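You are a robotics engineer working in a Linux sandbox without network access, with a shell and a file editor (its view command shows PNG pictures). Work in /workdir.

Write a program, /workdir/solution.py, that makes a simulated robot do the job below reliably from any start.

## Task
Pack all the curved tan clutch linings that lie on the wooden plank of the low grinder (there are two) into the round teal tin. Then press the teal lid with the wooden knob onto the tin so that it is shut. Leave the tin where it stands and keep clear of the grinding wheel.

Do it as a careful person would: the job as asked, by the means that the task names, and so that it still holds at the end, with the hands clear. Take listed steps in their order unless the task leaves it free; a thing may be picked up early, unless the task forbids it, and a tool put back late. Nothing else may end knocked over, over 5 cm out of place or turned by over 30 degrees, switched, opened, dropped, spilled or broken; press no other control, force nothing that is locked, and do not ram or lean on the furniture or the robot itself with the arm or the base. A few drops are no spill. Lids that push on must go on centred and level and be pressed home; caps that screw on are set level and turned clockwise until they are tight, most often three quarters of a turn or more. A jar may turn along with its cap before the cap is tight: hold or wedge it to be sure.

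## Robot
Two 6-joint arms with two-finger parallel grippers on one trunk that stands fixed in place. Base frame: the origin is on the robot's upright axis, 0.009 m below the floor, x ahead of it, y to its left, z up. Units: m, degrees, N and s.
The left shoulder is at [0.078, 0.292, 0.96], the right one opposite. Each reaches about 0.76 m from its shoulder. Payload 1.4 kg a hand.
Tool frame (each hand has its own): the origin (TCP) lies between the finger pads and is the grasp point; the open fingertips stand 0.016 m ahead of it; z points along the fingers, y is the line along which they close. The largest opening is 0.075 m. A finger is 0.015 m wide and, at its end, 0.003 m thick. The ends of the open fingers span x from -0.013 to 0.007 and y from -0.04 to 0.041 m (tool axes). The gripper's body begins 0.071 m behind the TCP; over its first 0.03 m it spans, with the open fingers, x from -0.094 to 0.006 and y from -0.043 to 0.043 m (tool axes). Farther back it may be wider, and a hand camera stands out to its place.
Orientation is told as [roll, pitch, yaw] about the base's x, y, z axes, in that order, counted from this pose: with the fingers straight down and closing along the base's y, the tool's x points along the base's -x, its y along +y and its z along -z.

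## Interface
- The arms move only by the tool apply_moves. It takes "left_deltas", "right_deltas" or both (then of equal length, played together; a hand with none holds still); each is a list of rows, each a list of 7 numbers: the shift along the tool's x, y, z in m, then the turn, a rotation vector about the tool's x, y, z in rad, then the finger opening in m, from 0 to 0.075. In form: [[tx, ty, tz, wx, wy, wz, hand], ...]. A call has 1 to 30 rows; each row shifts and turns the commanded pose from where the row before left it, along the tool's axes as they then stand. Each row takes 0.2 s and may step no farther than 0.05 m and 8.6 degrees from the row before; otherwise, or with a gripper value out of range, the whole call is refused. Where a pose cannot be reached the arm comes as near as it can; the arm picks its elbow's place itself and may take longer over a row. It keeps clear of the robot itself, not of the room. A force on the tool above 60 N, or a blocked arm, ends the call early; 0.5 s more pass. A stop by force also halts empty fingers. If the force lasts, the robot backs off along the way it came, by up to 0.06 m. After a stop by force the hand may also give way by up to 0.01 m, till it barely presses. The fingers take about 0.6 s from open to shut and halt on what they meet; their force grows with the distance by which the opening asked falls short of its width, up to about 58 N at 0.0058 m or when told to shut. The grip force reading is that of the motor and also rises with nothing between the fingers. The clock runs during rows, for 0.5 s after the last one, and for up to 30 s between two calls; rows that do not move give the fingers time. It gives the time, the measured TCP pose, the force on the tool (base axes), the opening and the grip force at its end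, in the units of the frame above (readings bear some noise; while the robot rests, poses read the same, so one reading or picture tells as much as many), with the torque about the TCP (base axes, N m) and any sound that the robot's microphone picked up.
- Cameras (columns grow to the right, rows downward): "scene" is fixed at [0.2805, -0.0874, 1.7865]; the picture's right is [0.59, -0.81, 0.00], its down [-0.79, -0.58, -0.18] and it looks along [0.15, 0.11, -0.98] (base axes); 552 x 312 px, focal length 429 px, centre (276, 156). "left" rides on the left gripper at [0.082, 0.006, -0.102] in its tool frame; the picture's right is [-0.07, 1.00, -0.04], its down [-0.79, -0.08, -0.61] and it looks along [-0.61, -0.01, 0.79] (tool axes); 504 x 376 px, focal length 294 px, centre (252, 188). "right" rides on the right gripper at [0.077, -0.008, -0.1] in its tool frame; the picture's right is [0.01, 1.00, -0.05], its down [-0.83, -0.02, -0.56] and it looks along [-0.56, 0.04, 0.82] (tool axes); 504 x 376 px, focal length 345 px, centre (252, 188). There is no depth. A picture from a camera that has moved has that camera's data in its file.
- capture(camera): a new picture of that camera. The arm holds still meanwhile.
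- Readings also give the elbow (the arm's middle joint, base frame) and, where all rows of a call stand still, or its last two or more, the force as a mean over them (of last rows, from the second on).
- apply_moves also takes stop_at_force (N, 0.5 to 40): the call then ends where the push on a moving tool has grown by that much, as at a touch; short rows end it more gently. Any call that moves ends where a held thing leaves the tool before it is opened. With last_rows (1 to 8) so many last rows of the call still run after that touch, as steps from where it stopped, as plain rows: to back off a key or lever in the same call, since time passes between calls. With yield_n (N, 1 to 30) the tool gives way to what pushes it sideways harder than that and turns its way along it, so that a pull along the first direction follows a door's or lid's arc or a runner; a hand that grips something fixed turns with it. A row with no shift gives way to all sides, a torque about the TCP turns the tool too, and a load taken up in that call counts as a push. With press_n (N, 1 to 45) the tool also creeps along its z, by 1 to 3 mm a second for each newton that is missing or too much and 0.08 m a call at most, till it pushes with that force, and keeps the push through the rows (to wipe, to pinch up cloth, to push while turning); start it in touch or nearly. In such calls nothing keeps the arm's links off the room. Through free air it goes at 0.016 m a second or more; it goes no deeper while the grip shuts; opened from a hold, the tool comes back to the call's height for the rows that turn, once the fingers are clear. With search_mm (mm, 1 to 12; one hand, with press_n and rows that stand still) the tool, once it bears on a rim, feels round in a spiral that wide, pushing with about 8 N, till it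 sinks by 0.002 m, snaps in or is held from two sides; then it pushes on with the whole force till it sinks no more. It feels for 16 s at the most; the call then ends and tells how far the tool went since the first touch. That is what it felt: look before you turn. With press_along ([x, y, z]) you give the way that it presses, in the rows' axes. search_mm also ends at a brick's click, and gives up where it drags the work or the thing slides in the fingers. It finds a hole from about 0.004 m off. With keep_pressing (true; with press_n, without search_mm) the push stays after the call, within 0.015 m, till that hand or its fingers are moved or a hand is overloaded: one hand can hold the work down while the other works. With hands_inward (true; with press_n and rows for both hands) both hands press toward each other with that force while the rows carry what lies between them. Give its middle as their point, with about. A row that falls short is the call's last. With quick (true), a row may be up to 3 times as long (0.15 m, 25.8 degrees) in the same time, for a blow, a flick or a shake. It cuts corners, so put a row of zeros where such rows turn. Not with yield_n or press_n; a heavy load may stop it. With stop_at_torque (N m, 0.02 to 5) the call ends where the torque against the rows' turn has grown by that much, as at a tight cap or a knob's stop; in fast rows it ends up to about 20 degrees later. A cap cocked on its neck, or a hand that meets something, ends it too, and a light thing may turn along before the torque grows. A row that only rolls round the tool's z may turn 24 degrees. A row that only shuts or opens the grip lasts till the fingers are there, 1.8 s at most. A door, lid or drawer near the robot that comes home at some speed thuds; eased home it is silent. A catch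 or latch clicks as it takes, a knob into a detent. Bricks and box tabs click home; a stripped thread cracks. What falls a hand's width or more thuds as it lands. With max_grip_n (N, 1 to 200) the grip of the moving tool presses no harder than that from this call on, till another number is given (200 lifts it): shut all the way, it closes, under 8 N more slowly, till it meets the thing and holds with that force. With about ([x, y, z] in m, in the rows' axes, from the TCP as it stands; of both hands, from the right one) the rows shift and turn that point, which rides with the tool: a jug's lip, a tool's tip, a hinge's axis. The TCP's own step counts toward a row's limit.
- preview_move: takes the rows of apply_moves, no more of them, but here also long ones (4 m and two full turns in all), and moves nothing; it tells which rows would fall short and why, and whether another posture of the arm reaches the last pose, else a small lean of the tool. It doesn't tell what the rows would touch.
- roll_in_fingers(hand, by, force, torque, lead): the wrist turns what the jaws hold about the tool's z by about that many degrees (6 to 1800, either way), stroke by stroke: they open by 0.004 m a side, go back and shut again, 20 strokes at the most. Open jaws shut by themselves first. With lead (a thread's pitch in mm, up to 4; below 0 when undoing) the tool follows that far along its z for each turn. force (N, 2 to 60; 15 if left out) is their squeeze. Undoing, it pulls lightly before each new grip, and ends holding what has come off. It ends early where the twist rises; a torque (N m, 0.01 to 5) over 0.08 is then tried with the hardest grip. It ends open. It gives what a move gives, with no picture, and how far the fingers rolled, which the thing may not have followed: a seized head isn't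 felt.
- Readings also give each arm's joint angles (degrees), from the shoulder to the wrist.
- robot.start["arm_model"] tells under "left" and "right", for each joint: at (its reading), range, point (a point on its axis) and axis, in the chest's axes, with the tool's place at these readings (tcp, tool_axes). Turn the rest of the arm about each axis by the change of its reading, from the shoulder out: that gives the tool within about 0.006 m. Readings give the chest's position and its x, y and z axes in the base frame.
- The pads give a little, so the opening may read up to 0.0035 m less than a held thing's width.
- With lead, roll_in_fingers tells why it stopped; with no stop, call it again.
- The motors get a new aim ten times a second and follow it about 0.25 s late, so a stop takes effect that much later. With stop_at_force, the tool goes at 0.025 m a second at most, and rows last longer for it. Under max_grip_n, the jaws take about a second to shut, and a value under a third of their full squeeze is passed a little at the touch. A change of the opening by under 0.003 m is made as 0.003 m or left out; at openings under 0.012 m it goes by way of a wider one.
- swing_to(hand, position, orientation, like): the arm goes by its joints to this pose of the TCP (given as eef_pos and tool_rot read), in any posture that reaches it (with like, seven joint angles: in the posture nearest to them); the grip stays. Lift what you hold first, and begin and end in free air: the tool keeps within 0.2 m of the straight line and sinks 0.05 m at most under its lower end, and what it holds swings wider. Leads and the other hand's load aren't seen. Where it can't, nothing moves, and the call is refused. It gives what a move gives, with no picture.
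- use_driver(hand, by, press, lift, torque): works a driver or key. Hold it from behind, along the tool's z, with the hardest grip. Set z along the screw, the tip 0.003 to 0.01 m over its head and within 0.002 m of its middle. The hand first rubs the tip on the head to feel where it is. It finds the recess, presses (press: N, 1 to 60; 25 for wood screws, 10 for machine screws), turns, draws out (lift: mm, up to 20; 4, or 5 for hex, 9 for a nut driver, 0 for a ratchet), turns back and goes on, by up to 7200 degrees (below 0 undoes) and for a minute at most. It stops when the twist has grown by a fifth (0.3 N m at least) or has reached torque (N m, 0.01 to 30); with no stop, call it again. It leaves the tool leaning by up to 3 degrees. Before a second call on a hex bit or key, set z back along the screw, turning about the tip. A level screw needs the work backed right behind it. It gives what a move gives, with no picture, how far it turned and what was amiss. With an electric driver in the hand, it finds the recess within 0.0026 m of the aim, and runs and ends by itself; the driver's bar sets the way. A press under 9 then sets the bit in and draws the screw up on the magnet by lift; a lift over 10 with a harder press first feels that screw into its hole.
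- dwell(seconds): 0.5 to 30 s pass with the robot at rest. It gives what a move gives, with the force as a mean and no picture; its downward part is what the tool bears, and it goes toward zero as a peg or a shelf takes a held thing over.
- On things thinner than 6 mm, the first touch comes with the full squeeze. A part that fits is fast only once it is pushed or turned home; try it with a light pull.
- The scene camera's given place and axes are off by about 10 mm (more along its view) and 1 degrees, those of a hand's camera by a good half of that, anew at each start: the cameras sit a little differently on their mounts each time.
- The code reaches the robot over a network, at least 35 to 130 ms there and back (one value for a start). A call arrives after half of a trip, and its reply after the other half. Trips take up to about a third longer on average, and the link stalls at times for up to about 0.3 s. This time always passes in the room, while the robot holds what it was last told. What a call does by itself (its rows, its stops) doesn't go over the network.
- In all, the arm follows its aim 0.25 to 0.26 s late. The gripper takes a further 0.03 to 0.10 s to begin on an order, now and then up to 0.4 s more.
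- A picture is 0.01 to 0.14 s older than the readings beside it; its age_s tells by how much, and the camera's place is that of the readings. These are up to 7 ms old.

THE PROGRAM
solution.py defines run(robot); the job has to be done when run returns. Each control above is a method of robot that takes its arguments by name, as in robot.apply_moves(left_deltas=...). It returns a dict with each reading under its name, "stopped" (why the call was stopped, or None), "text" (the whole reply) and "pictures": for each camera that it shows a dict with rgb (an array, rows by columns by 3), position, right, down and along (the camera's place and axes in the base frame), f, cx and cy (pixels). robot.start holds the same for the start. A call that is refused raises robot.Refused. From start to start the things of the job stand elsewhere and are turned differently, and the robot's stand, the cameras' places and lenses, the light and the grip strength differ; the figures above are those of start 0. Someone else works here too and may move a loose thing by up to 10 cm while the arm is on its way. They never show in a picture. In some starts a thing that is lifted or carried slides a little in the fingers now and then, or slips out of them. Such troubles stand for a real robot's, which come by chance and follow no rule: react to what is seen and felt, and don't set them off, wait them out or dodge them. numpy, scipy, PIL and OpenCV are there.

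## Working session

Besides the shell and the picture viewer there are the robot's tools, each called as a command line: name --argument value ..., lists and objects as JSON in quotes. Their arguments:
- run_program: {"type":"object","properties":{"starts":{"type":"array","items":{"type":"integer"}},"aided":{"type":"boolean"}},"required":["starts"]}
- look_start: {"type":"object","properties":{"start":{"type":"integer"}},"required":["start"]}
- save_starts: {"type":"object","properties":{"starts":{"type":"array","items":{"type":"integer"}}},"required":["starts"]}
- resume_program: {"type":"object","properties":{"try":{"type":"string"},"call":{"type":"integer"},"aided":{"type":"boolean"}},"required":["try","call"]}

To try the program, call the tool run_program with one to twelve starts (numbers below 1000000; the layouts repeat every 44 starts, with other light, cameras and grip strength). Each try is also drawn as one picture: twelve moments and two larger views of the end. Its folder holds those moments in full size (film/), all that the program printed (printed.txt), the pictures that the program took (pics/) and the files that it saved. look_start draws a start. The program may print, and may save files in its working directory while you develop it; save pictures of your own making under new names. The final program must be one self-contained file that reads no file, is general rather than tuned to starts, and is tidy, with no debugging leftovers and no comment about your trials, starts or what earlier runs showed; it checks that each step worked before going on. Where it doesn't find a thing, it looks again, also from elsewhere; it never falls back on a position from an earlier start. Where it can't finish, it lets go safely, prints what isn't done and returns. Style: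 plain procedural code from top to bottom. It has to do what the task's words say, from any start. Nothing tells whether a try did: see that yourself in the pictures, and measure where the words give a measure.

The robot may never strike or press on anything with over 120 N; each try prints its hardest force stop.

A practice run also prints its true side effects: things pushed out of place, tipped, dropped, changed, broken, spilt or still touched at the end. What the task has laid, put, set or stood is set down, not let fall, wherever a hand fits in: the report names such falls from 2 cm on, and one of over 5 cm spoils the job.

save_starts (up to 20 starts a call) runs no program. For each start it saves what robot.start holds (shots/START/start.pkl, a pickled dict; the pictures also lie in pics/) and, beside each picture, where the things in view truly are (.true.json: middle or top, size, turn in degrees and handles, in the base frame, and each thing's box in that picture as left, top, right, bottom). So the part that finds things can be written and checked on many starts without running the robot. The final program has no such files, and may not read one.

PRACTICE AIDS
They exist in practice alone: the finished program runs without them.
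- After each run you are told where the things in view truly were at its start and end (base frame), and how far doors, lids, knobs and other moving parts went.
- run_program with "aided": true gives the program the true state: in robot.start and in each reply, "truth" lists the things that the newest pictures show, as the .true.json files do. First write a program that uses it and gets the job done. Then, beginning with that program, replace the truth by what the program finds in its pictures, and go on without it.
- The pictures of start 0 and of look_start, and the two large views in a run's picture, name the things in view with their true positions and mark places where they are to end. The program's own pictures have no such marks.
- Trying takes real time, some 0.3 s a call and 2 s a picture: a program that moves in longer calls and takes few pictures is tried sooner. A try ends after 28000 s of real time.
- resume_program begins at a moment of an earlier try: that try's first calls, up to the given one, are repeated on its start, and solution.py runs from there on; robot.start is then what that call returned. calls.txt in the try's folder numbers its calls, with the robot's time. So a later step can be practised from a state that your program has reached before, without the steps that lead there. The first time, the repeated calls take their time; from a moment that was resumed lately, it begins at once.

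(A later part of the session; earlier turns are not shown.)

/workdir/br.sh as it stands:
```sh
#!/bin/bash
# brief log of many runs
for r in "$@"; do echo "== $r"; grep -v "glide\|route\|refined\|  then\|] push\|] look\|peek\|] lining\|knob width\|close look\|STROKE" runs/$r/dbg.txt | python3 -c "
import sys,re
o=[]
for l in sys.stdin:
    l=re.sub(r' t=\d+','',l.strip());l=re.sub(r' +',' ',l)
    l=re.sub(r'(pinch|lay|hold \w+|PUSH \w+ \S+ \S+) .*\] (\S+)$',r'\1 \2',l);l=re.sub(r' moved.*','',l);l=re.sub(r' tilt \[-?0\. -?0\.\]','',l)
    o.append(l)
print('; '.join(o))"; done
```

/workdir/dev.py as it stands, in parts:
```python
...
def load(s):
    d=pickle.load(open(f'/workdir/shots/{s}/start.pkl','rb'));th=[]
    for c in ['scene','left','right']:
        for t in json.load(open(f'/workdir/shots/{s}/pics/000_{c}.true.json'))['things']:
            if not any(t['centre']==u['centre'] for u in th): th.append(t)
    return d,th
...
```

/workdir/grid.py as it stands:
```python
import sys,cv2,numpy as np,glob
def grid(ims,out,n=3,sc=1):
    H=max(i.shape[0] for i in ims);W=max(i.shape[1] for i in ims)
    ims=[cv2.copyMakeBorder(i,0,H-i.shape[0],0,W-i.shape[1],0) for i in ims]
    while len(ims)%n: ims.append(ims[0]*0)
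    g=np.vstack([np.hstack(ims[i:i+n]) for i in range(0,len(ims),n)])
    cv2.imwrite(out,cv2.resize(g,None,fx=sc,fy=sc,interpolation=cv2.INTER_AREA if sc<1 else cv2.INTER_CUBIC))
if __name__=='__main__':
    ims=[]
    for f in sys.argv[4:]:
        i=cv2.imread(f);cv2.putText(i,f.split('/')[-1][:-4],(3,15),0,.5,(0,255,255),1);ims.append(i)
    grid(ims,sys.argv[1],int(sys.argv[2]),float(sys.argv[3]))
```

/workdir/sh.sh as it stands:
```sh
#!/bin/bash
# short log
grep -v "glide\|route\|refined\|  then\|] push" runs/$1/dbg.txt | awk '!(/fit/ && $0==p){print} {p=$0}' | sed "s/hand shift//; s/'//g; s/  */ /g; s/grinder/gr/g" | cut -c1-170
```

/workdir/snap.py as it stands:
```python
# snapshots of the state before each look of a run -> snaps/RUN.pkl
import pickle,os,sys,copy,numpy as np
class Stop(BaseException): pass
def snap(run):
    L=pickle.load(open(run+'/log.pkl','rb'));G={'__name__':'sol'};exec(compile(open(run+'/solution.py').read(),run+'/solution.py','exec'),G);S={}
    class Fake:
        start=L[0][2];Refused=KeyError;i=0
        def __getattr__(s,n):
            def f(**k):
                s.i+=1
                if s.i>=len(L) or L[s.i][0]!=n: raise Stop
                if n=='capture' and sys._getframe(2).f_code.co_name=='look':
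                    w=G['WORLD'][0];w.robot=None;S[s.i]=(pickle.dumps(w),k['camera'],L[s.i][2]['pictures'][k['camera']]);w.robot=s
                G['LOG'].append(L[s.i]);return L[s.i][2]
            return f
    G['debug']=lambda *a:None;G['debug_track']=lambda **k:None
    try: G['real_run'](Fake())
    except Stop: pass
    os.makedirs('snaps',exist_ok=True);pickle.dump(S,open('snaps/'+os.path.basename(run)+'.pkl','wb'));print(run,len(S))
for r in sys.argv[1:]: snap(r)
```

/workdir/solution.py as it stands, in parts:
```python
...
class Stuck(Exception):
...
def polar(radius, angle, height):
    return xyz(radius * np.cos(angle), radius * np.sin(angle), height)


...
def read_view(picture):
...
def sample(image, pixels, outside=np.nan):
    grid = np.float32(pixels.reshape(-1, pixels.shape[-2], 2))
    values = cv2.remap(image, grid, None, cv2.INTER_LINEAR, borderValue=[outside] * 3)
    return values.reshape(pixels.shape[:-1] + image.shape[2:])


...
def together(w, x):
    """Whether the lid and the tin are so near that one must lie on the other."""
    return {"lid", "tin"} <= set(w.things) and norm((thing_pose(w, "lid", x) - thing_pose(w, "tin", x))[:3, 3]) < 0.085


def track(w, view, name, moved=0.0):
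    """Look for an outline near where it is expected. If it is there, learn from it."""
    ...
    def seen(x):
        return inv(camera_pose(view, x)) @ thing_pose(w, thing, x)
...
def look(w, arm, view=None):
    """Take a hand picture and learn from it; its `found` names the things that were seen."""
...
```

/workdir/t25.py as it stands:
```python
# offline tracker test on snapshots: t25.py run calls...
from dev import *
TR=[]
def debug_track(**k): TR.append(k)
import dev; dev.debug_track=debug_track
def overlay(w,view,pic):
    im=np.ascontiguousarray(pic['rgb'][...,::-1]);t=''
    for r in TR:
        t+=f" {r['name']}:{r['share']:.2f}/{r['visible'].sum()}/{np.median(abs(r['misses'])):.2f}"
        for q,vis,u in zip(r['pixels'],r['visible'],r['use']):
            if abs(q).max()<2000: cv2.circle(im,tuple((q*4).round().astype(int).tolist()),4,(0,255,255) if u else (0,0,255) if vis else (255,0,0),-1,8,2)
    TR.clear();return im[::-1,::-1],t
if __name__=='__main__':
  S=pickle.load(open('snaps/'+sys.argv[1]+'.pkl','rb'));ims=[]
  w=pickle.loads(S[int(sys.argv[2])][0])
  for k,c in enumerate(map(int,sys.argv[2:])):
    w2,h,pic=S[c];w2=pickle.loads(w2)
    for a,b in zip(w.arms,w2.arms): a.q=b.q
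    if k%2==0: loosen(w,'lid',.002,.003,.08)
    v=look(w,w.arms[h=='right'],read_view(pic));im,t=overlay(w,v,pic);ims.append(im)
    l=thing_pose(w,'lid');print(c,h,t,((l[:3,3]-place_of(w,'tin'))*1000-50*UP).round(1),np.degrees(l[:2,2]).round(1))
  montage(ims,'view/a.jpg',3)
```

run_program --starts '[75,44,45,46,49,50,52,54,55,56,57,58]'

```text
start 75: the program ran to its end; ended at 156 s after 86 calls; force stops 0; side effects: none; picture: runs/022_start75/film.png
truly, at the start (base frame, m): clutch lining middle [0.53, -0.162, 0.566], turned -75.0 degrees; packing tin middle [0.544, -0.063, 0.585], turned -95.0 degrees; clutch lining middle [0.476, -0.092, 0.566], turned -78.0 degrees; low grinder wheel middle [0.674, -0.352, 0.685], turned to -0.0 degrees (shut 0.0, open 360.0)
truly, at the end (base frame, m): packing tin middle [0.544, -0.063, 0.585], turned -95.0 degrees; low grinder wheel middle [0.674, -0.352, 0.685], turned to -0.0 degrees (shut 0.0, open 360.0); lid middle [0.544, -0.063, 0.618], turned -111.0 degrees; low grinder switch middle [0.626, -0.389, 0.597], turned to -12.0 degrees (shut -12.0, open 12.0); fan rotor middle [0.155, -0.508, 0.545], turned to 0.0 degrees (shut 0.0, open 360.0)
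truly, parts that move: low grinder wheel turns from 0 (shut) to 360 (open) degrees: -0 at the start, -0 to -0 on the way, -0 at the end; fan rotor turns from 0 (shut) to 360 (open) degrees: 0 at the start, 0 to 0 on the way, 0 at the end; low grinder switch turns from -12 (shut) to 12 (open) degrees: -12 at the start, -12 to -12 on the way, -12 at the end
Both linings are in the tin and its lid is pressed home.

start 44: the program ran to its end; ended at 170 s after 86 calls; force stops 0; side effects: none; picture: runs/022_start44/film.png
truly, at the start (base frame, m): clutch lining middle [0.567, -0.068, 0.565], turned 173.0 degrees; packing tin middle [0.525, 0.007, 0.584], turned -90.0 degrees; clutch lining middle [0.464, -0.039, 0.565], turned -73.0 degrees; low grinder wheel middle [0.682, -0.268, 0.684], turned to -0.0 degrees (shut 0.0, open 360.0); lid middle [0.634, 0.048, 0.581], turned -90.0 degrees; low grinder switch middle [0.638, -0.309, 0.596], turned to -12.0 degrees (shut -12.0, open 12.0)
truly, at the end (base frame, m): packing tin middle [0.527, 0.009, 0.584], turned -93.0 degrees; low grinder wheel middle [0.682, -0.268, 0.684], turned to -0.0 degrees (shut 0.0, open 360.0); fan rotor middle [0.181, -0.473, 0.544], turned to 0.0 degrees (shut 0.0, open 360.0); low grinder switch middle [0.638, -0.309, 0.596], turned to -12.0 degrees (shut -12.0, open 12.0); lid middle [0.527, 0.009, 0.617], turned -90.0 degrees
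truly, parts that move: low grinder wheel turns from 0 (shut) to 360 (open) degrees: -0 at the start, -0 to -0 on the way, -0 at the end; low grinder switch turns from -12 (shut) to 12 (open) degrees: -12 at the start, -12 to -12 on the way, -12 at the end; fan rotor turns from 0 (shut) to 360 (open) degrees: 0 at the start, 0 to 0 on the way, 0 at the end
Both linings are in the tin and its lid is pressed home.

start 45: the program ran to its end; ended at 155 s after 83 calls; force stops 0; side effects: none; picture: runs/022_start45/film.png
truly, at the start (base frame, m): clutch lining middle [0.512, -0.124, 0.565], turned -15.0 degrees; packing tin middle [0.516, -0.014, 0.583], turned -94.0 degrees; clutch lining middle [0.449, -0.065, 0.565], turned -82.0 degrees; low grinder wheel middle [0.653, -0.3, 0.683], turned to -0.0 degrees (shut 0.0, open 360.0); lid middle [0.628, 0.018, 0.58], turned -94.0 degrees
truly, at the end (base frame, m): packing tin middle [0.516, -0.015, 0.583], turned -94.0 degrees; low grinder wheel middle [0.653, -0.3, 0.683], turned to -0.0 degrees (shut 0.0, open 360.0); low grinder switch middle [0.607, -0.338, 0.595], turned to -12.0 degrees (shut -12.0, open 12.0); lid middle [0.516, -0.015, 0.616], turned -94.0 degrees; fan rotor middle [0.139, -0.469, 0.543], turned to 0.0 degrees (shut 0.0, open 360.0)
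truly, parts that move: low grinder wheel turns from 0 (shut) to 360 (open) degrees: -0 at the start, -0 to -0 on the way, -0 at the end; fan rotor turns from 0 (shut) to 360 (open) degrees: 0 at the start, 0 to 0 on the way, 0 at the end; low grinder switch turns from -12 (shut) to 12 (open) degrees: -12 at the start, -12 to -12 on the way, -12 at the end
Both linings are in the tin and its lid is pressed home.

start 46: the program ran to its end; ended at 169 s after 82 calls; force stops 0; side effects: none; picture: runs/022_start46/film.png
truly, at the start (base frame, m): clutch lining middle [0.483, -0.01, 0.557], turned -168.0 degrees; packing tin middle [0.473, 0.089, 0.575], turned -87.0 degrees; clutch lining middle [0.412, 0.041, 0.557], turned -73.0 degrees; low grinder wheel middle [0.644, -0.178, 0.675], turned to -0.0 degrees (shut 0.0, open 360.0); low grinder switch middle [0.603, -0.221, 0.587], turned to -12.0 degrees (shut -12.0, open 12.0); lid middle [0.581, 0.135, 0.572], turned -87.0 degrees
truly, at the end (base frame, m): packing tin middle [0.474, 0.088, 0.575], turned -87.0 degrees; low grinder wheel middle [0.644, -0.178, 0.675], turned to -0.0 degrees (shut 0.0, open 360.0); lid middle [0.474, 0.088, 0.608], turned -87.0 degrees; low grinder switch middle [0.603, -0.221, 0.587], turned to -12.0 degrees (shut -12.0, open 12.0); fan rotor middle [0.154, -0.408, 0.535], turned to 0.0 degrees (shut 0.0, open 360.0)
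truly, parts that move: low grinder wheel turns from 0 (shut) to 360 (open) degrees: -0 at the start, -0 to -0 on the way, -0 at the end; low grinder switch turns from -12 (shut) to 12 (open) degrees: -12 at the start, -12 to -12 on the way, -12 at the end; fan rotor turns from 0 (shut) to 360 (open) degrees: 0 at the start, 0 to 0 on the way, 0 at the end
Both linings are in the tin and its lid is pressed home.

start 49: the program ran to its end; ended at 253 s after 152 calls; force stops 0; side effects: none; picture: runs/022_start49/film.png
truly, at the start (base frame, m): clutch lining middle [0.551, -0.124, 0.566], turned -23.0 degrees; packing tin middle [0.551, -0.031, 0.584], turned -92.0 degrees; clutch lining middle [0.482, -0.064, 0.566], turned -71.0 degrees; low grinder wheel middle [0.699, -0.311, 0.684], turned to -0.0 degrees (shut 0.0, open 360.0)
truly, at the end (base frame, m): packing tin middle [0.563, -0.031, 0.584], turned -92.0 degrees; low grinder wheel middle [0.699, -0.311, 0.684], turned to -0.0 degrees (shut 0.0, open 360.0); low grinder switch middle [0.654, -0.351, 0.596], turned to -12.0 degrees (shut -12.0, open 12.0); lid middle [0.563, -0.031, 0.617], turned -93.0 degrees
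truly, parts that move: low grinder wheel turns from 0 (shut) to 360 (open) degrees: -0 at the start, -0 to -0 on the way, -0 at the end; fan rotor turns from 0 (shut) to 360 (open) degrees: 0 at the start, 0 to 0 on the way, 0 at the end; low grinder switch turns from -12 (shut) to 12 (open) degrees: -12 at the start, -12 to -12 on the way, -12 at the end
Both linings are in the tin and its lid is pressed home.

start 50: the program ran to its end; ended at 182 s after 98 calls; force stops 0; side effects: none; picture: runs/022_start50/film.png
truly, at the start (base frame, m): clutch lining middle [0.571, -0.055, 0.559], turned 28.0 degrees; packing tin middle [0.54, 0.037, 0.577], turned -83.0 degrees; clutch lining middle [0.48, -0.023, 0.559], turned -74.0 degrees; low grinder wheel middle [0.728, -0.219, 0.677], turned to -0.0 degrees (shut 0.0, open 360.0); lid middle [0.645, 0.089, 0.574], turned -83.0 degrees
truly, at the end (base frame, m): packing tin middle [0.54, 0.038, 0.577], turned -83.0 degrees; fan rotor middle [0.253, -0.479, 0.538], turned to 0.0 degrees (shut 0.0, open 360.0); lid middle [0.54, 0.038, 0.61], turned -83.0 degrees
truly, parts that move: low grinder wheel turns from 0 (shut) to 360 (open) degrees: -0 at the start, -0 to -0 on the way, -0 at the end; fan rotor turns from 0 (shut) to 360 (open) degrees: 0 at the start, 0 to 0 on the way, 0 at the end; low grinder switch turns from -12 (shut) to 12 (open) degrees: -12 at the start, -12 to -12 on the way, -12 at the end
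Both linings are in the tin and its lid is pressed home.

start 52: the program ran to its end; ended at 156 s after 81 calls; force stops 0; side effects: none; picture: runs/022_start52/film.png
truly, at the start (base frame, m): clutch lining middle [0.513, -0.029, 0.552], turned 147.0 degrees; packing tin middle [0.497, 0.064, 0.571], turned -84.0 degrees; clutch lining middle [0.442, 0.008, 0.552], turned -48.0 degrees; lid middle [0.602, 0.116, 0.568], turned -84.0 degrees; low grinder wheel middle [0.681, -0.194, 0.671], turned to -0.0 degrees (shut 0.0, open 360.0); low grinder switch middle [0.641, -0.239, 0.583], turned to -12.0 degrees (shut -12.0, open 12.0)
truly, at the end (base frame, m): packing tin middle [0.496, 0.064, 0.571], turned -84.0 degrees; fan rotor middle [0.203, -0.448, 0.531], turned to 0.0 degrees (shut 0.0, open 360.0); lid middle [0.496, 0.064, 0.604], turned -86.0 degrees; low grinder wheel middle [0.681, -0.194, 0.671], turned to -0.0 degrees (shut 0.0, open 360.0); low grinder switch middle [0.641, -0.239, 0.583], turned to -12.0 degrees (shut -12.0, open 12.0)
truly, parts that move: low grinder wheel turns from 0 (shut) to 360 (open) degrees: -0 at the start, -0 to -0 on the way, -0 at the end; low grinder switch turns from -12 (shut) to 12 (open) degrees: -12 at the start, -12 to -12 on the way, -12 at the end; fan rotor turns from 0 (shut) to 360 (open) degrees: 0 at the start, 0 to 0 on the way, 0 at the end
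Both linings are in the tin and its lid is pressed home.

start 54: the program ran to its end; ended at 232 s after 118 calls; force stops 0; side effects: none; picture: runs/022_start54/film.png
truly, at the start (base frame, m): clutch lining middle [0.518, -0.16, 0.551], turned 89.0 degrees; packing tin middle [0.536, -0.047, 0.569], turned -97.0 degrees; clutch lining middle [0.472, -0.096, 0.551], turned -76.0 degrees; low grinder wheel middle [0.658, -0.339, 0.669], turned to -0.0 degrees (shut 0.0, open 360.0); low grinder switch middle [0.609, -0.375, 0.582], turned to -12.0 degrees (shut -12.0, open 12.0); lid middle [0.65, -0.02, 0.566], turned -97.0 degrees
truly, at the end (base frame, m): packing tin middle [0.537, -0.048, 0.569], turned -97.0 degrees; low grinder wheel middle [0.658, -0.339, 0.669], turned to -0.0 degrees (shut 0.0, open 360.0); low grinder switch middle [0.609, -0.375, 0.582], turned to -12.0 degrees (shut -12.0, open 12.0); lid middle [0.537, -0.048, 0.602], turned -97.0 degrees
truly, parts that move: low grinder wheel turns from 0 (shut) to 360 (open) degrees: -0 at the start, -0 to -0 on the way, -0 at the end; low grinder switch turns from -12 (shut) to 12 (open) degrees: -12 at the start, -12 to -12 on the way, -12 at the end; fan rotor turns from 0 (shut) to 360 (open) degrees: 0 at the start, 0 to 0 on the way, 0 at the end
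Both linings are in the tin and its lid is pressed home.

start 55: the program ran to its end; ended at 192 s after 100 calls; force stops 0; side effects: none; picture: runs/022_start55/film.png
truly, at the start (base frame, m): clutch lining middle [0.513, -0.111, 0.559], turned -60.0 degrees; packing tin middle [0.516, -0.001, 0.577], turned -95.0 degrees; clutch lining middle [0.443, -0.03, 0.559], turned -94.0 degrees; low grinder wheel middle [0.645, -0.29, 0.678], turned to -0.0 degrees (shut 0.0, open 360.0); low grinder switch middle [0.598, -0.327, 0.59], turned to -12.0 degrees (shut -12.0, open 12.0); lid middle [0.63, 0.029, 0.574], turned -95.0 degrees
truly, at the end (base frame, m): packing tin middle [0.515, 0.001, 0.577], turned -96.0 degrees; low grinder wheel middle [0.645, -0.29, 0.678], turned to -0.0 degrees (shut 0.0, open 360.0); low grinder switch middle [0.598, -0.327, 0.59], turned to -12.0 degrees (shut -12.0, open 12.0); lid middle [0.515, 0.001, 0.61], turned -96.0 degrees; fan rotor middle [0.126, -0.444, 0.538], turned to 0.0 degrees (shut 0.0, open 360.0)
truly, parts that move: low grinder wheel turns from 0 (shut) to 360 (open) degrees: -0 at the start, -0 to -0 on the way, -0 at the end; low grinder switch turns from -12 (shut) to 12 (open) degrees: -12 at the start, -12 to -12 on the way, -12 at the end; fan rotor turns from 0 (shut) to 360 (open) degrees: 0 at the start, 0 to 0 on the way, 0 at the end
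Both linings are in the tin and its lid is pressed home.

start 56: the program ran to its end; ended at 164 s after 85 calls; force stops 0; side effects: none; picture: runs/022_start56/film.png
truly, at the start (base frame, m): clutch lining middle [0.528, -0.103, 0.561], turned -31.0 degrees; packing tin middle [0.512, 0.006, 0.579], turned -89.0 degrees; clutch lining middle [0.444, -0.037, 0.561], turned -74.0 degrees; low grinder wheel middle [0.672, -0.267, 0.679], turned to -0.0 degrees (shut 0.0, open 360.0); lid middle [0.621, 0.048, 0.576], turned -89.0 degrees
truly, at the end (base frame, m): packing tin middle [0.511, 0.007, 0.579], turned -89.0 degrees; low grinder wheel middle [0.672, -0.267, 0.679], turned to -0.0 degrees (shut 0.0, open 360.0); low grinder switch middle [0.629, -0.309, 0.592], turned to -12.0 degrees (shut -12.0, open 12.0); fan rotor middle [0.174, -0.478, 0.54], turned to 0.0 degrees (shut 0.0, open 360.0); lid middle [0.511, 0.007, 0.612], turned -88.0 degrees
truly, parts that move: low grinder wheel turns from 0 (shut) to 360 (open) degrees: -0 at the start, -0 to -0 on the way, -0 at the end; fan rotor turns from 0 (shut) to 360 (open) degrees: 0 at the start, 0 to 0 on the way, 0 at the end; low grinder switch turns from -12 (shut) to 12 (open) degrees: -12 at the start, -12 to -12 on the way, -12 at the end
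Both linings are in the tin and its lid is pressed home.

start 57: the program ran to its end; ended at 306 s after 140 calls; force stops 0; side effects: none; picture: runs/022_start57/film.png
truly, at the start (base frame, m): clutch lining middle [0.492, -0.033, 0.563], turned -139.0 degrees; packing tin middle [0.466, 0.057, 0.581], turned -90.0 degrees; clutch lining middle [0.405, 0.011, 0.563], turned -71.0 degrees; low grinder wheel middle [0.622, -0.219, 0.681], turned to -0.0 degrees (shut 0.0, open 360.0); low grinder switch middle [0.578, -0.26, 0.593], turned to -12.0 degrees (shut -12.0, open 12.0); lid middle [0.576, 0.097, 0.578], turned -90.0 degrees
truly, at the end (base frame, m): packing tin middle [0.466, 0.057, 0.581], turned -90.0 degrees; low grinder wheel middle [0.622, -0.219, 0.681], turned to -0.2 degrees (shut 0.0, open 360.0); low grinder switch middle [0.578, -0.26, 0.593], turned to -12.0 degrees (shut -12.0, open 12.0); lid middle [0.466, 0.057, 0.614], turned -91.0 degrees; fan rotor middle [0.12, -0.421, 0.541], turned to 0.0 degrees (shut 0.0, open 360.0)
truly, parts that move: low grinder wheel turns from 0 (shut) to 360 (open) degrees: -0 at the start, -0.2 to -0 on the way, -0.2 at the end; low grinder switch turns from -12 (shut) to 12 (open) degrees: -12 at the start, -12 to -12 on the way, -12 at the end; fan rotor turns from 0 (shut) to 360 (open) degrees: 0 at the start, 0 to 0 on the way, 0 at the end
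Both linings are in the tin and its lid is pressed home.

start 58: the program ran to its end; ended at 187 s after 101 calls; force stops 0; side effects: none; picture: runs/022_start58/film.png
truly, at the start (base frame, m): clutch lining middle [0.476, -0.035, 0.555], turned 8.0 degrees; packing tin middle [0.461, 0.067, 0.574], turned -84.0 degrees; clutch lining middle [0.414, 0.009, 0.555], turned -51.0 degrees; low grinder wheel middle [0.646, -0.19, 0.674], turned to -0.0 degrees (shut 0.0, open 360.0); low grinder switch middle [0.607, -0.236, 0.586], turned to -12.0 degrees (shut -12.0, open 12.0); lid middle [0.566, 0.119, 0.571], turned -84.0 degrees
truly, at the end (base frame, m): packing tin middle [0.461, 0.067, 0.574], turned -84.0 degrees; lid middle [0.461, 0.067, 0.607], turned -85.0 degrees; low grinder wheel middle [0.646, -0.19, 0.674], turned to -0.0 degrees (shut 0.0, open 360.0); low grinder switch middle [0.607, -0.236, 0.586], turned to -12.0 degrees (shut -12.0, open 12.0); fan rotor middle [0.169, -0.446, 0.534], turned to 0.0 degrees (shut 0.0, open 360.0)
truly, parts that move: low grinder wheel turns from 0 (shut) to 360 (open) degrees: -0 at the start, -0 to -0 on the way, -0 at the end; low grinder switch turns from -12 (shut) to 12 (open) degrees: -12 at the start, -12 to -12 on the way, -12 at the end; fan rotor turns from 0 (shut) to 360 (open) degrees: 0 at the start, 0 to 0 on the way, 0 at the end; fan head turns from 0 (shut) to -24 (open) degrees: -0.1 at the start, -0.1 to -0.1 on the way, -0.1 at the end
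Both linings are in the tin and its lid is pressed home.
```

```bash
cd /workdir; ./br.sh 022_start57 022_start49 022_start54 022_start50 022_start55 022_start58; grep -h FILL runs/022_*/dbg.txt | awk '{printf $NF" "}'
```

```text
== 022_start57
[14] second search found tin; [14] pinch 1.04; [24] width 0.0187; [25] lay 1.64; [35] FILL 0.24; [40] pinch 0.51; [40] PUSH left -1 -0.5 0.69; [57] pinch -0.05; [67] width 0.0002; [73] pinch -0.04; [83] width 0.0; [90] pinch -0.16; [99] width 0.0191; [100] lay 1.15; [108] STOPPED None ["right hand out of reach, approached as far as the arm can: row 1 (row 1: the arm can't take that pose from this posture; short by 0.0 m and 3.0 degrees)"]; [112] FILL 0.35; [112] fit [111.1 38.3 -50. ]; [112] hold left 1.74; [124] fit [-5.1 3. 22.7] tilt [-5.2 2.7]; [127] fit [-4.9 1.4 14.4] tilt [-5.2 3.1]; [130] fit [-0.3 -0.9 -9.9] tilt [0. 0.7]; [131] press 5; [132] HEARD snap; [132] press 10; [139] fit [ -0.5 0.1 -13.2] tilt [-0.2 -0.8]; [140] end real 437 s
== 022_start49
[12] second search found grinder; [14] pinch 1.13; [21] width 0.0189; [22] lay 1.48; [31] FILL 0.21; [35] pinch 1.00; [42] width 0.0189; [43] lay 1.40; [55] FILL 0.31; [55] fit [111.4 37.1 -50. ]; [55] hold left 1.07; [67] fit [-3.5 5.6 20.4] tilt [-5.1 3.6]; [71] fit [-3.1 1.5 16.5] tilt [-5.2 3.6]; [77] fit [-1.3 -1.9 -9. ] tilt [-5.3 2.7]; [80] fit [-0.9 -0.2 15.8] tilt [-1.5 0.8]; [84] fit [-5.7 1.8 14.1] tilt [-4.6 3.3]; [87] fit [-0.6 -1.8 -9.9] tilt [-5. 2.3]; [90] fit [ 1.4 -1.9 15.5] tilt [-0.9 0.3]; [94] fit [-3.9 3.4 13.4] tilt [-4.5 3.3]; [97] fit [-1.3 -1.2 -8.9] tilt [-5.7 2.8]; [100] fit [ 0.3 -1.2 17.3] tilt [-0.5 0.4]; [104] fit [-4.1 4.1 13.2] tilt [-4.7 3.1]; [107] fit [ 0.1 -2. -10.4] tilt [-4.7 2.9]; [115] fit [101. 40.7 -50.1] tilt [-3.2 1.7]; [115]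 fit [101. 40.7 -50.1] tilt [-3.2 1.7]; [115] hold left 1.03; [126] fit [-7. 1.7 24.1] tilt [-4.7 3.4]; [129] fit [-5.2 0.2 14.6] tilt [-4.9 3.7]; [131] second search found lid; [132] fit [ 0.7 -1.5 -11.5] tilt [-4.1 2.5]; [135] fit [ 4. -2.1 15.8] tilt [-0.5 0.1]; [139] fit [-5.9 4. 11.9] tilt [-4.7 3.4]; [142] fit [ 0.1 -0.5 -12.2] tilt [-3.2 1.6]; [143] press 5; [144] HEARD snap; [144] press 10; [151] fit [ 0.4 0.8 -13.7] tilt [-0.5 -0.7]; [152] end real 388 s
== 022_start54
[20] second search found tin; [20] pinch 1.15; [28] width 0.0187; [29] lay 1.58; [37] FILL 0.22; [41] pinch 0.34; [41] PUSH right 1 0.5 0.97; [56] pinch 1.00; [63] width 0.0187; [64] lay 1.31; [72] FILL 0.32; [72] fit [114.2 26.9 -49.8]; [72] hold left 0.59; [86] fit [-4.1 0. 25.5] tilt [-6.6 4.6]; [96] fit [-5.3 4.7 12.6] tilt [-4.4 3. ]; [99] fit [ 1.6 0.3 -10.4] tilt [-5. 2.6]; [102] fit [ 1.2 -0.4 13.5] tilt [-0.9 0.3]; [105] second search found lid; [105] fit [-4.9 4.2 12.4] tilt [-4.5 3.1]; [108] fit [ 1.3 -0.8 -8.8] tilt [-2.3 1.4]; [109] press 5; [110] HEARD snap; [110] press 10; [117] fit [ 1.4 0.9 -14. ] tilt [-1. -0.9]; [118] end real 357 s
== 022_start50
[14] pinch 1.25; [25] width 0.0187; [26] lay 1.21; [35] FILL 0.21; [39] pinch 0.90; [46] width 0.0191; [47] lay 1.02; [57] FILL 0.26; [57] fit [103.7 55.7 -49.9]; [57] hold left 1.38; [73] fit [-4.2 3.7 24. ] tilt [-5.9 3.2]; [79] fit [-5.7 1.9 12.6] tilt [-5. 2.7]; [88] fit [ 0.6 -0.7 -11.2] tilt [-3.7 2.2]; [89] press 5; [90] HEARD snap; [90] press 10; [97] fit [ 0.3 1. -14. ] tilt [-0.9 -0.2]; [98] end real 288 s
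== 022_start55
[14] pinch 1.21; [22] width 0.019; [23] lay 1.59; [33] FILL 0.24; [37] pinch 0.62; [46] width 0.0196; [47] lay 1.17; [57] FILL 0.37; [57] fit [112.4 34.7 -50. ]; [57] hold left 1.40; [73] fit [14.9 5.8 18.4] tilt [-5.8 2.9]; [76] fit [-4. 2.8 11.6] tilt [-4.9 2.8]; [79] fit [12.1 -5.1 1.9] tilt [-1.6 1.4]; [82] fit [ 7.2 -3.7 23. ] tilt [-1. 1.3]; [87] fit [-2.8 3. 13.1] tilt [-4.9 3. ]; [90] fit [-0.9 0.1 -9.8] tilt [ 0.2 -0.1]; [91] press 5; [92] HEARD snap; [92] press 10; [99] fit [ -1.1 -0.4 -12.6]; [100] end real 288 s
== 022_start58
[12] second search found grinder; [14] pinch 1.12; [22] width 0.0187; [23] lay 1.71; [32] FILL 0.22; [37] pinch 0.91; [46] width 0.0189; [47] lay 1.63; [56] FILL 0.37; [56] fit [104.7 53.2 -50. ]; [56] hold left 1.88; [66] fit [-7.4 4.1 22.2] tilt [-5. 2.6]; [69] fit [-3.4 1.2 14.1] tilt [-5.3 3. ]; [85] fit [ 0. -0.5 13.3] tilt [0. 0.2]; [88] fit [-5.7 4.1 12.9] tilt [-4.3 1.9]; [91] fit [ 0.3 0.2 -10.1] tilt [-0.8 0.6]; [92] press 5; [93] HEARD snap; [93] press 10; [100] fit [ 0.7 2.8 -14.5] tilt [-0.4 -0.7]; [101] end real 300 s
0.23 0.29 0.19 0.25 0.22 0.31 0.21 0.31 0.21 0.26 0.23 0.37 0.22 0.32 0.24 0.37 0.23 0.24 0.24 0.35 0.22 0.37 0.22 0.28 
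```

```bash
cd /workdir && ./sh.sh 022_start58 | sed -n '/^\[69 /,/^\[91 /p' | cut -c1-140; ./sh.sh 022_start50 | sed -n '/^\[79 /,/^\[88 /p' | cut -c1-140; python3 grid.py g.jpg 4 0.7 runs/022_start58/v071_left.jpg runs/022_start58/v072_right.jpg runs/022_start58/v075_right.jpg runs/022_start58/v078_right.jpg runs/022_start50/v081_left.jpg runs/022_start50/v082_right.jpg runs/022_start50/v085_right.jpg runs/022_start49/v077_right.jpg
```

```text
[69 t=144] look right [lid, tin] [-0.1 -0.5 0.5] tin:0.65/64/0.22 lid:0.56/62/0.53
[69 t=144] fit [-3.4 1.2 14.1] tilt [-5.3 3. ]
[69 t=144] STROKE
[71 t=147] look left [lid, tin] [ 0. 1.1 -0.9] tin:0.35/23/0.91 lid:0.80/46/0.16
[72 t=147] look right [tin] [-0. -0.1 0.1] tin:0.49/44/0.20 lid:0.26/50/0.63 lid:0.26/50/0.51
[74 t=150] look left [lid, tin] [ 0.1 -0.1 -0.1] tin:0.55/20/0.42 lid:0.78/46/0.17
[75 t=150] look right [gr, tin] [ 0.5 1.2 -0.6] gr:0.50/25/0.38 tin:0.55/43/0.36 lid:0.26/53/1.02 lid:0.29/53/1.03
[77 t=153] look left [lid, tin] [ 0.1 -0.1 -0.2] tin:0.52/21/0.40 lid:0.83/46/0.20
[78 t=153] look right [tin] [1.5 2.2 1.6] tin:0.62/48/0.35 lid:0.31/54/0.40 lid:0.31/54/0.49
[80 t=156] look left [lid, tin] [ 0.1 -0.1 -0.2] tin:0.39/23/0.59 lid:0.78/46/0.14
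[81 t=156] look right [tin] [ 1.2 -1.1 -0.1] tin:0.48/49/0.31 lid:0.16/52/0.71 lid:0.18/52/0.52
[84 t=161] look left [gr, lid, tin] [-0.3 -1.3 -0. ] gr:0.94/17/0.32 tin:0.81/34/0.20 lid:0.93/60/0.17
[85 t=161] look right [lid, tin] [0.3 0.9 1.4] tin:0.80/64/0.21 lid:0.63/57/0.41
[85 t=161] fit [ 0. -0.5 13.3] tilt [0. 0.2]
[87 t=163] look left [gr, lid] [-0.5 -0.3 -0.4] gr:0.86/18/0.45 lid:0.92/46/0.18
[88 t=163] look right [lid, tin] [-0. -0.3 0.3] tin:0.80/64/0.20 lid:0.60/59/0.35
[88 t=163] fit [-5.7 4.1 12.9] tilt [-4.3 1.9]
[88 t=163] STROKE
[90 t=166] look left [lid] [ 0. 0. -0.] lid:0.89/44/0.22
[91 t=166] look right [lid, tin] [-0.1 -0. 0.1] tin:0.65/44/0.20 lid:0.54/46/0.30
[79 t=150] look right [lid, tin] [-0.1 0.3 0.1] tin:0.79/62/0.23 lid:0.75/62/0.45
[79 t=150] fit [-5.7 1.9 12.6] tilt [-5. 2.7]
[79 t=150] STROKE
[81 t=154] look left [gr, lid, tin] [-0.2 -1.6 -0.4] gr:0.92/24/0.17 tin:0.81/37/0.27 lid:0.71/45/0.41
[82 t=154] look right [tin] [-0. -0.4 0.1] tin:0.69/39/0.24 lid:0.24/50/1.17 lid:0.30/50/1.18
[84 t=157] look left [gr, lid, tin] [ 0.3 -0.3 -0.2] gr:0.85/24/0.20 tin:0.92/36/0.37 lid:0.78/44/0.44
[85 t=157] look right [tin] [ 0.2 -0.1 -0.2] tin:0.74/41/0.24 lid:0.18/49/1.20 lid:0.21/49/1.13
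[87 t=160] look left [gr, lid, tin] [ 0.2 -0.2 -0.1] gr:0.92/24/0.23 tin:0.92/36/0.39 lid:0.78/44/0.42
[88 t=160] look right [gr, lid, tin] [2.9 0.3 0.7] gr:0.94/18/0.15 tin:0.71/42/0.24 lid:0.47/54/0.81
```

View /workdir/g.jpg

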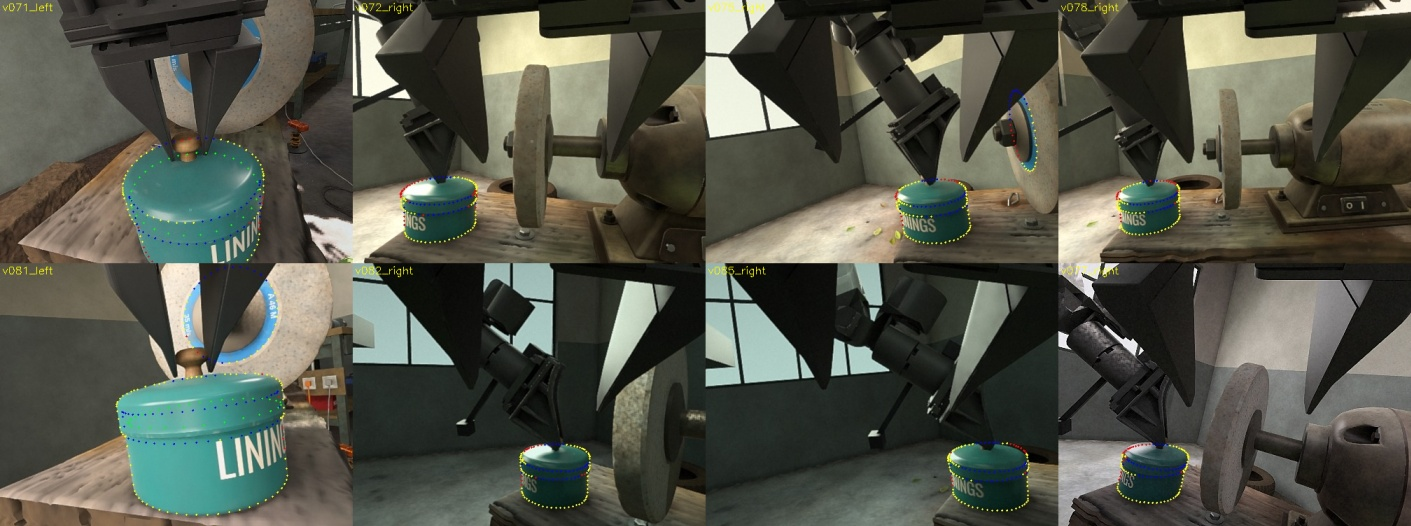

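```bash
cd /workdir && export OMP_NUM_THREADS=1; (python3 snap.py runs/022_start58 > /tmp/a.txt &  python3 snap.py runs/022_start50; wait; cat /tmp/a.txt); cat t27.py; cat > t31.py <<'EOF'
import sys,pickle,cv2,numpy as np
import solution as S
from solution import *
S.debug=lambda *a:None
ims=[]
for spec in sys.argv[1:]:
    r,i=spec.split(':');w,hand,pic=pickle.load(open(f'snaps/{r}.pkl','rb'))[int(i)];w=pickle.loads(w)
    S.TRACKS.clear();view=look(w,w.arms[hand=='right'],read_view(pic))
    T=[t for t in S.TRACKS if t['name']=='lid'][0];c=T['pixels'].mean(0).astype(int);K=5;R=60
    print(spec,view.found,[(t['name'],round(t['share'],2)) for t in S.TRACKS])
    M=np.array([[-K,0,K*(c[0]+R)],[0,-K,K*(c[1]+R*.6)]],float)
    row=[]
    for src in (pic['rgb'][...,::-1],np.dstack([np.uint8(view.teal*255)]*3)):
        im=cv2.warpAffine(np.ascontiguousarray(src),M,(2*R*K,int(1.4*R*K)))
        j=0
        for p,n,g,v,u in zip(T['pixels'],T['normals'],T['gaps'],T['visible'],T['use']):
            a=(M@np.r_[p,1]).astype(int);cv2.circle(im,a.tolist(),2,(0,255,255) if u else (0,0,255) if v else (255,0,0),-1)
            if u: cv2.line(im,a.tolist(),(M@np.r_[p+n*g,1]).astype(int).tolist(),(255,0,255),1)
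        row.append(im)
    ims.append(np.vstack(row))
cv2.imwrite('g.jpg',np.hstack(ims))
EOF
python3 t31.py 022_start58:72 022_start50:82
```

```text
Both linings are in the tin and its lid is pressed home.
runs/022_start50 27
Both linings are in the tin and its lid is pressed home.
runs/022_start58 35
# re-run looks on snapshots, list low shares
from t25 import *
ims=[];A={}
for f in sys.argv[2:]:
  S=pickle.load(open(f,'rb'))
  for c,(w,h,pic) in S.items():
    w=pickle.loads(w);v=look(w,w.arms[h=='right'],read_view(pic))
    for r in TR: A.setdefault(r['name'],[]).append(r['share'])
    low=any(r['share']<float(sys.argv[1]) for r in TR);im,t=overlay(w,v,pic)
    if low: print(f[6:-4],c,h,sorted(v.found),t);ims.append(im)
for n in A: print(n,np.percentile(A[n],[0,5,25,50,75]).round(2))
if ims: montage(ims[:12],'view/a.jpg',4)
022_start58:72 {'tin'} [('tin', np.float64(0.5)), ('lid', np.float64(0.26)), ('lid', np.float64(0.29))]
022_start50:82 {'tin'} [('tin', np.float64(0.73)), ('lid', np.float64(0.21)), ('lid', np.float64(0.21))]
```

View /workdir/g.jpg

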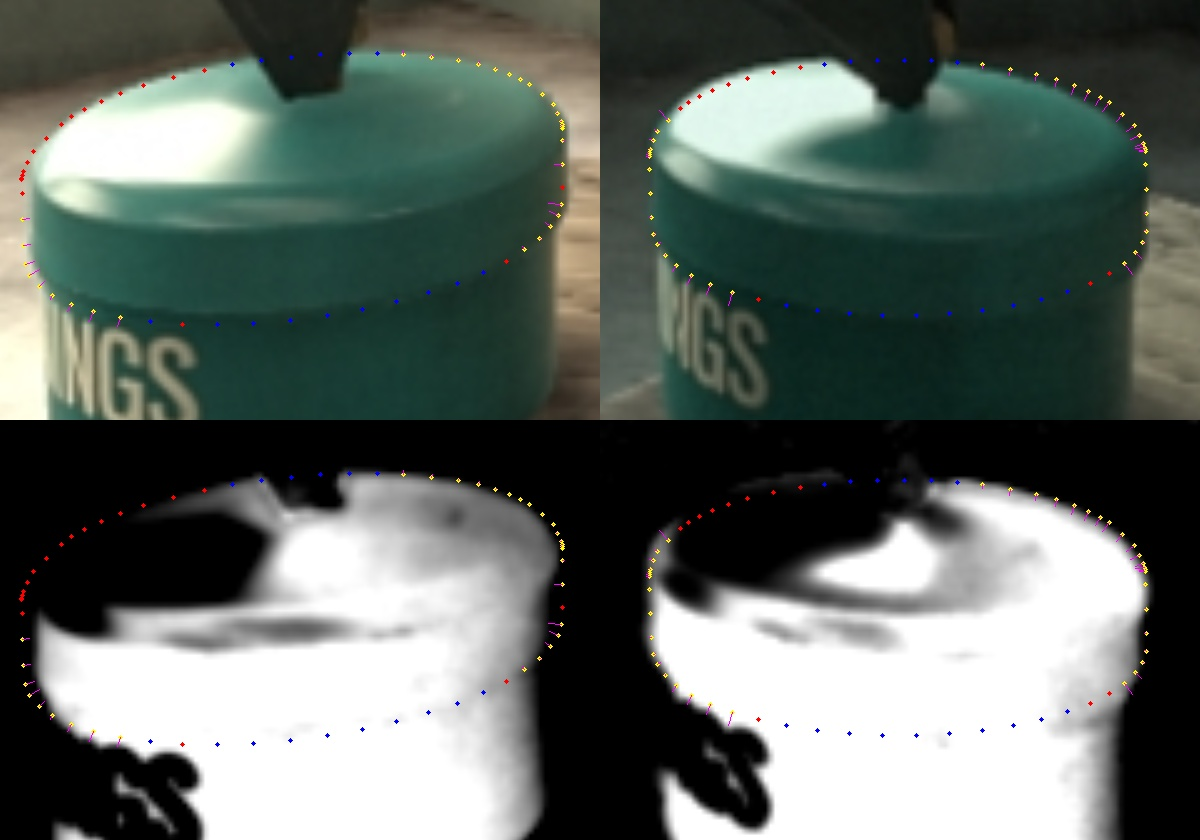

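```bash
cd /workdir && export OMP_NUM_THREADS=1; (python3 snap.py runs/022_start57 runs/022_start49 > /tmp/a.txt &  python3 snap.py runs/022_start54 runs/022_start75; wait) >/dev/null; cat > t32.py <<'EOF'
import sys,pickle,cv2,numpy as np,copy
import solution as S
from solution import *
S.debug=lambda *a:None
K=float(sys.argv[1])
def find_edges(view, name, pixels, normals, reach):
    steps = np.arange(-reach, reach + 0.1, 0.2)
    def profile(image, shift):
        return sample(image, pixels[:, None] + normals[:, None] * (steps + shift)[:, None])
    border = np.nan_to_num(profile(view.teal, -2.5) - profile(view.teal, 2.5)) > 0.3
    fall = (profile(view.cool, -1) - profile(view.cool, 1)) * border
    if reach<4: fall=fall+K*np.sqrt(norm(profile(view.rgb,-1)-profile(view.rgb,1),axis=-1))
    edge = np.nan_to_num(profile(view.sharp, 0) if name == "rim" else fall)
    best = edge.argmax(1)
    return steps[best], (edge.max(1) > 3) & (best > 0) & (best < len(steps) - 1)
S.find_edges=find_edges
A={};F={};R=np.random.default_rng(1)
for r in ['022_start58','022_start50','022_start57','022_start49','022_start54','022_start75']:
  for c,(wp,h,pic) in pickle.load(open(f'snaps/{r}.pkl','rb')).items():
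    w=pickle.loads(wp)
    if len(w.things)<3: continue
    S.TRACKS.clear();v=look(w,w.arms[h=='right'],read_view(pic));seen=set()
    for t in S.TRACKS:
        if t['name'] not in seen: A.setdefault(t['name']+('+' if together(w,w.x) else ''),[]).append(t['share']);seen.add(t['name'])
    for n in ('tin','lid'):
        if n in v.found and not w.things['lid'].holder:
            x,cov=w.x.copy(),w.cov.copy();w.x[w.things[n].slot[:2]]+=polar(R.uniform(.015,.06),R.uniform(0,7),0)[:2];S.TRACKS.clear();track(w,v,n)
            F.setdefault(n,[]).append(S.TRACKS[0]['share'] if S.TRACKS else -1);w.x,w.cov=x,cov
for n in sorted(A): print(K,n,len(A[n]),np.percentile(A[n],[0,2,5,10,25,50]).round(2))
for n in F: print(K,'false',n,len(F[n]),np.percentile(F[n],[50,75,90,95,98,100]).round(2))
EOF
python3 t32.py 0 > /tmp/a.txt & python3 t32.py 1; wait; cat /tmp/a.txt;  python3 t32.py 3 > /tmp/a.txt & python3 t32.py 8; wait; cat /tmp/a.txt
```

```text
1.0 grinder 40 [0.41 0.42 0.42 0.51 0.65 0.91]
1.0 grinder+ 47 [0.52 0.56 0.57 0.76 0.88 1.  ]
1.0 lid 73 [0.5  0.54 0.65 0.71 0.82 0.92]
1.0 lid+ 107 [0.01 0.19 0.28 0.37 0.54 0.71]
1.0 rim 63 [0.34 0.37 0.52 0.58 0.75 0.88]
1.0 tin 89 [0.31 0.4  0.47 0.55 0.64 0.72]
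1.0 tin+ 92 [0.18 0.33 0.41 0.48 0.6  0.75]
1.0 false tin 102 [-1.   -1.   -1.    0.01  0.12  0.33]
1.0 false lid 86 [-1.   -1.    0.    0.16  0.23  0.26]
0.0 grinder 39 [0.33 0.34 0.37 0.47 0.66 0.86]
0.0 grinder+ 48 [0.5  0.59 0.59 0.59 0.82 0.97]
0.0 lid 75 [0.24 0.54 0.67 0.74 0.8  0.91]
0.0 lid+ 106 [-0.14  0.11  0.23  0.34  0.51  0.64]
0.0 rim 63 [0.55 0.56 0.63 0.72 0.81 0.89]
0.0 tin 89 [0.16 0.25 0.3  0.47 0.62 0.74]
0.0 tin+ 91 [0.3  0.34 0.42 0.52 0.65 0.77]
0.0 false tin 103 [-1.   -1.   -1.   -1.   -1.    0.46]
0.0 false lid 85 [-1.   -1.   -1.   -1.   -0.67  0.08]
8.0 grinder 40 [0.36 0.44 0.51 0.57 0.67 0.9 ]
8.0 grinder+ 47 [0.34 0.35 0.44 0.72 0.84 1.  ]
8.0 lid 73 [0.46 0.53 0.58 0.71 0.8  0.89]
8.0 lid+ 105 [-0.02  0.07  0.25  0.32  0.51  0.68]
8.0 rim 64 [0.34 0.34 0.39 0.49 0.69 0.85]
8.0 tin 91 [0.14 0.3  0.44 0.48 0.6  0.7 ]
8.0 tin+ 93 [0.12 0.22 0.32 0.44 0.56 0.69]
8.0 false tin 104 [-1.   -1.   -1.    0.03  0.26  0.43]
8.0 false lid 84 [-1.   -1.   -1.   -0.02  0.21  0.36]
3.0 grinder 40 [0.42 0.45 0.48 0.54 0.64 0.9 ]
3.0 grinder+ 47 [0.48 0.54 0.56 0.75 0.84 1.  ]
3.0 lid 73 [0.44 0.51 0.65 0.7  0.81 0.92]
3.0 lid+ 104 [0.08 0.14 0.24 0.37 0.53 0.71]
3.0 rim 64 [0.32 0.35 0.41 0.57 0.71 0.85]
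3.0 tin 91 [0.13 0.22 0.46 0.55 0.61 0.7 ]
3.0 tin+ 93 [0.21 0.3  0.38 0.46 0.55 0.73]
3.0 false tin 104 [-1.   -1.   -1.    0.05  0.27  0.56]
3.0 false lid 83 [-1.   -1.    0.1   0.2   0.23  0.29]
```

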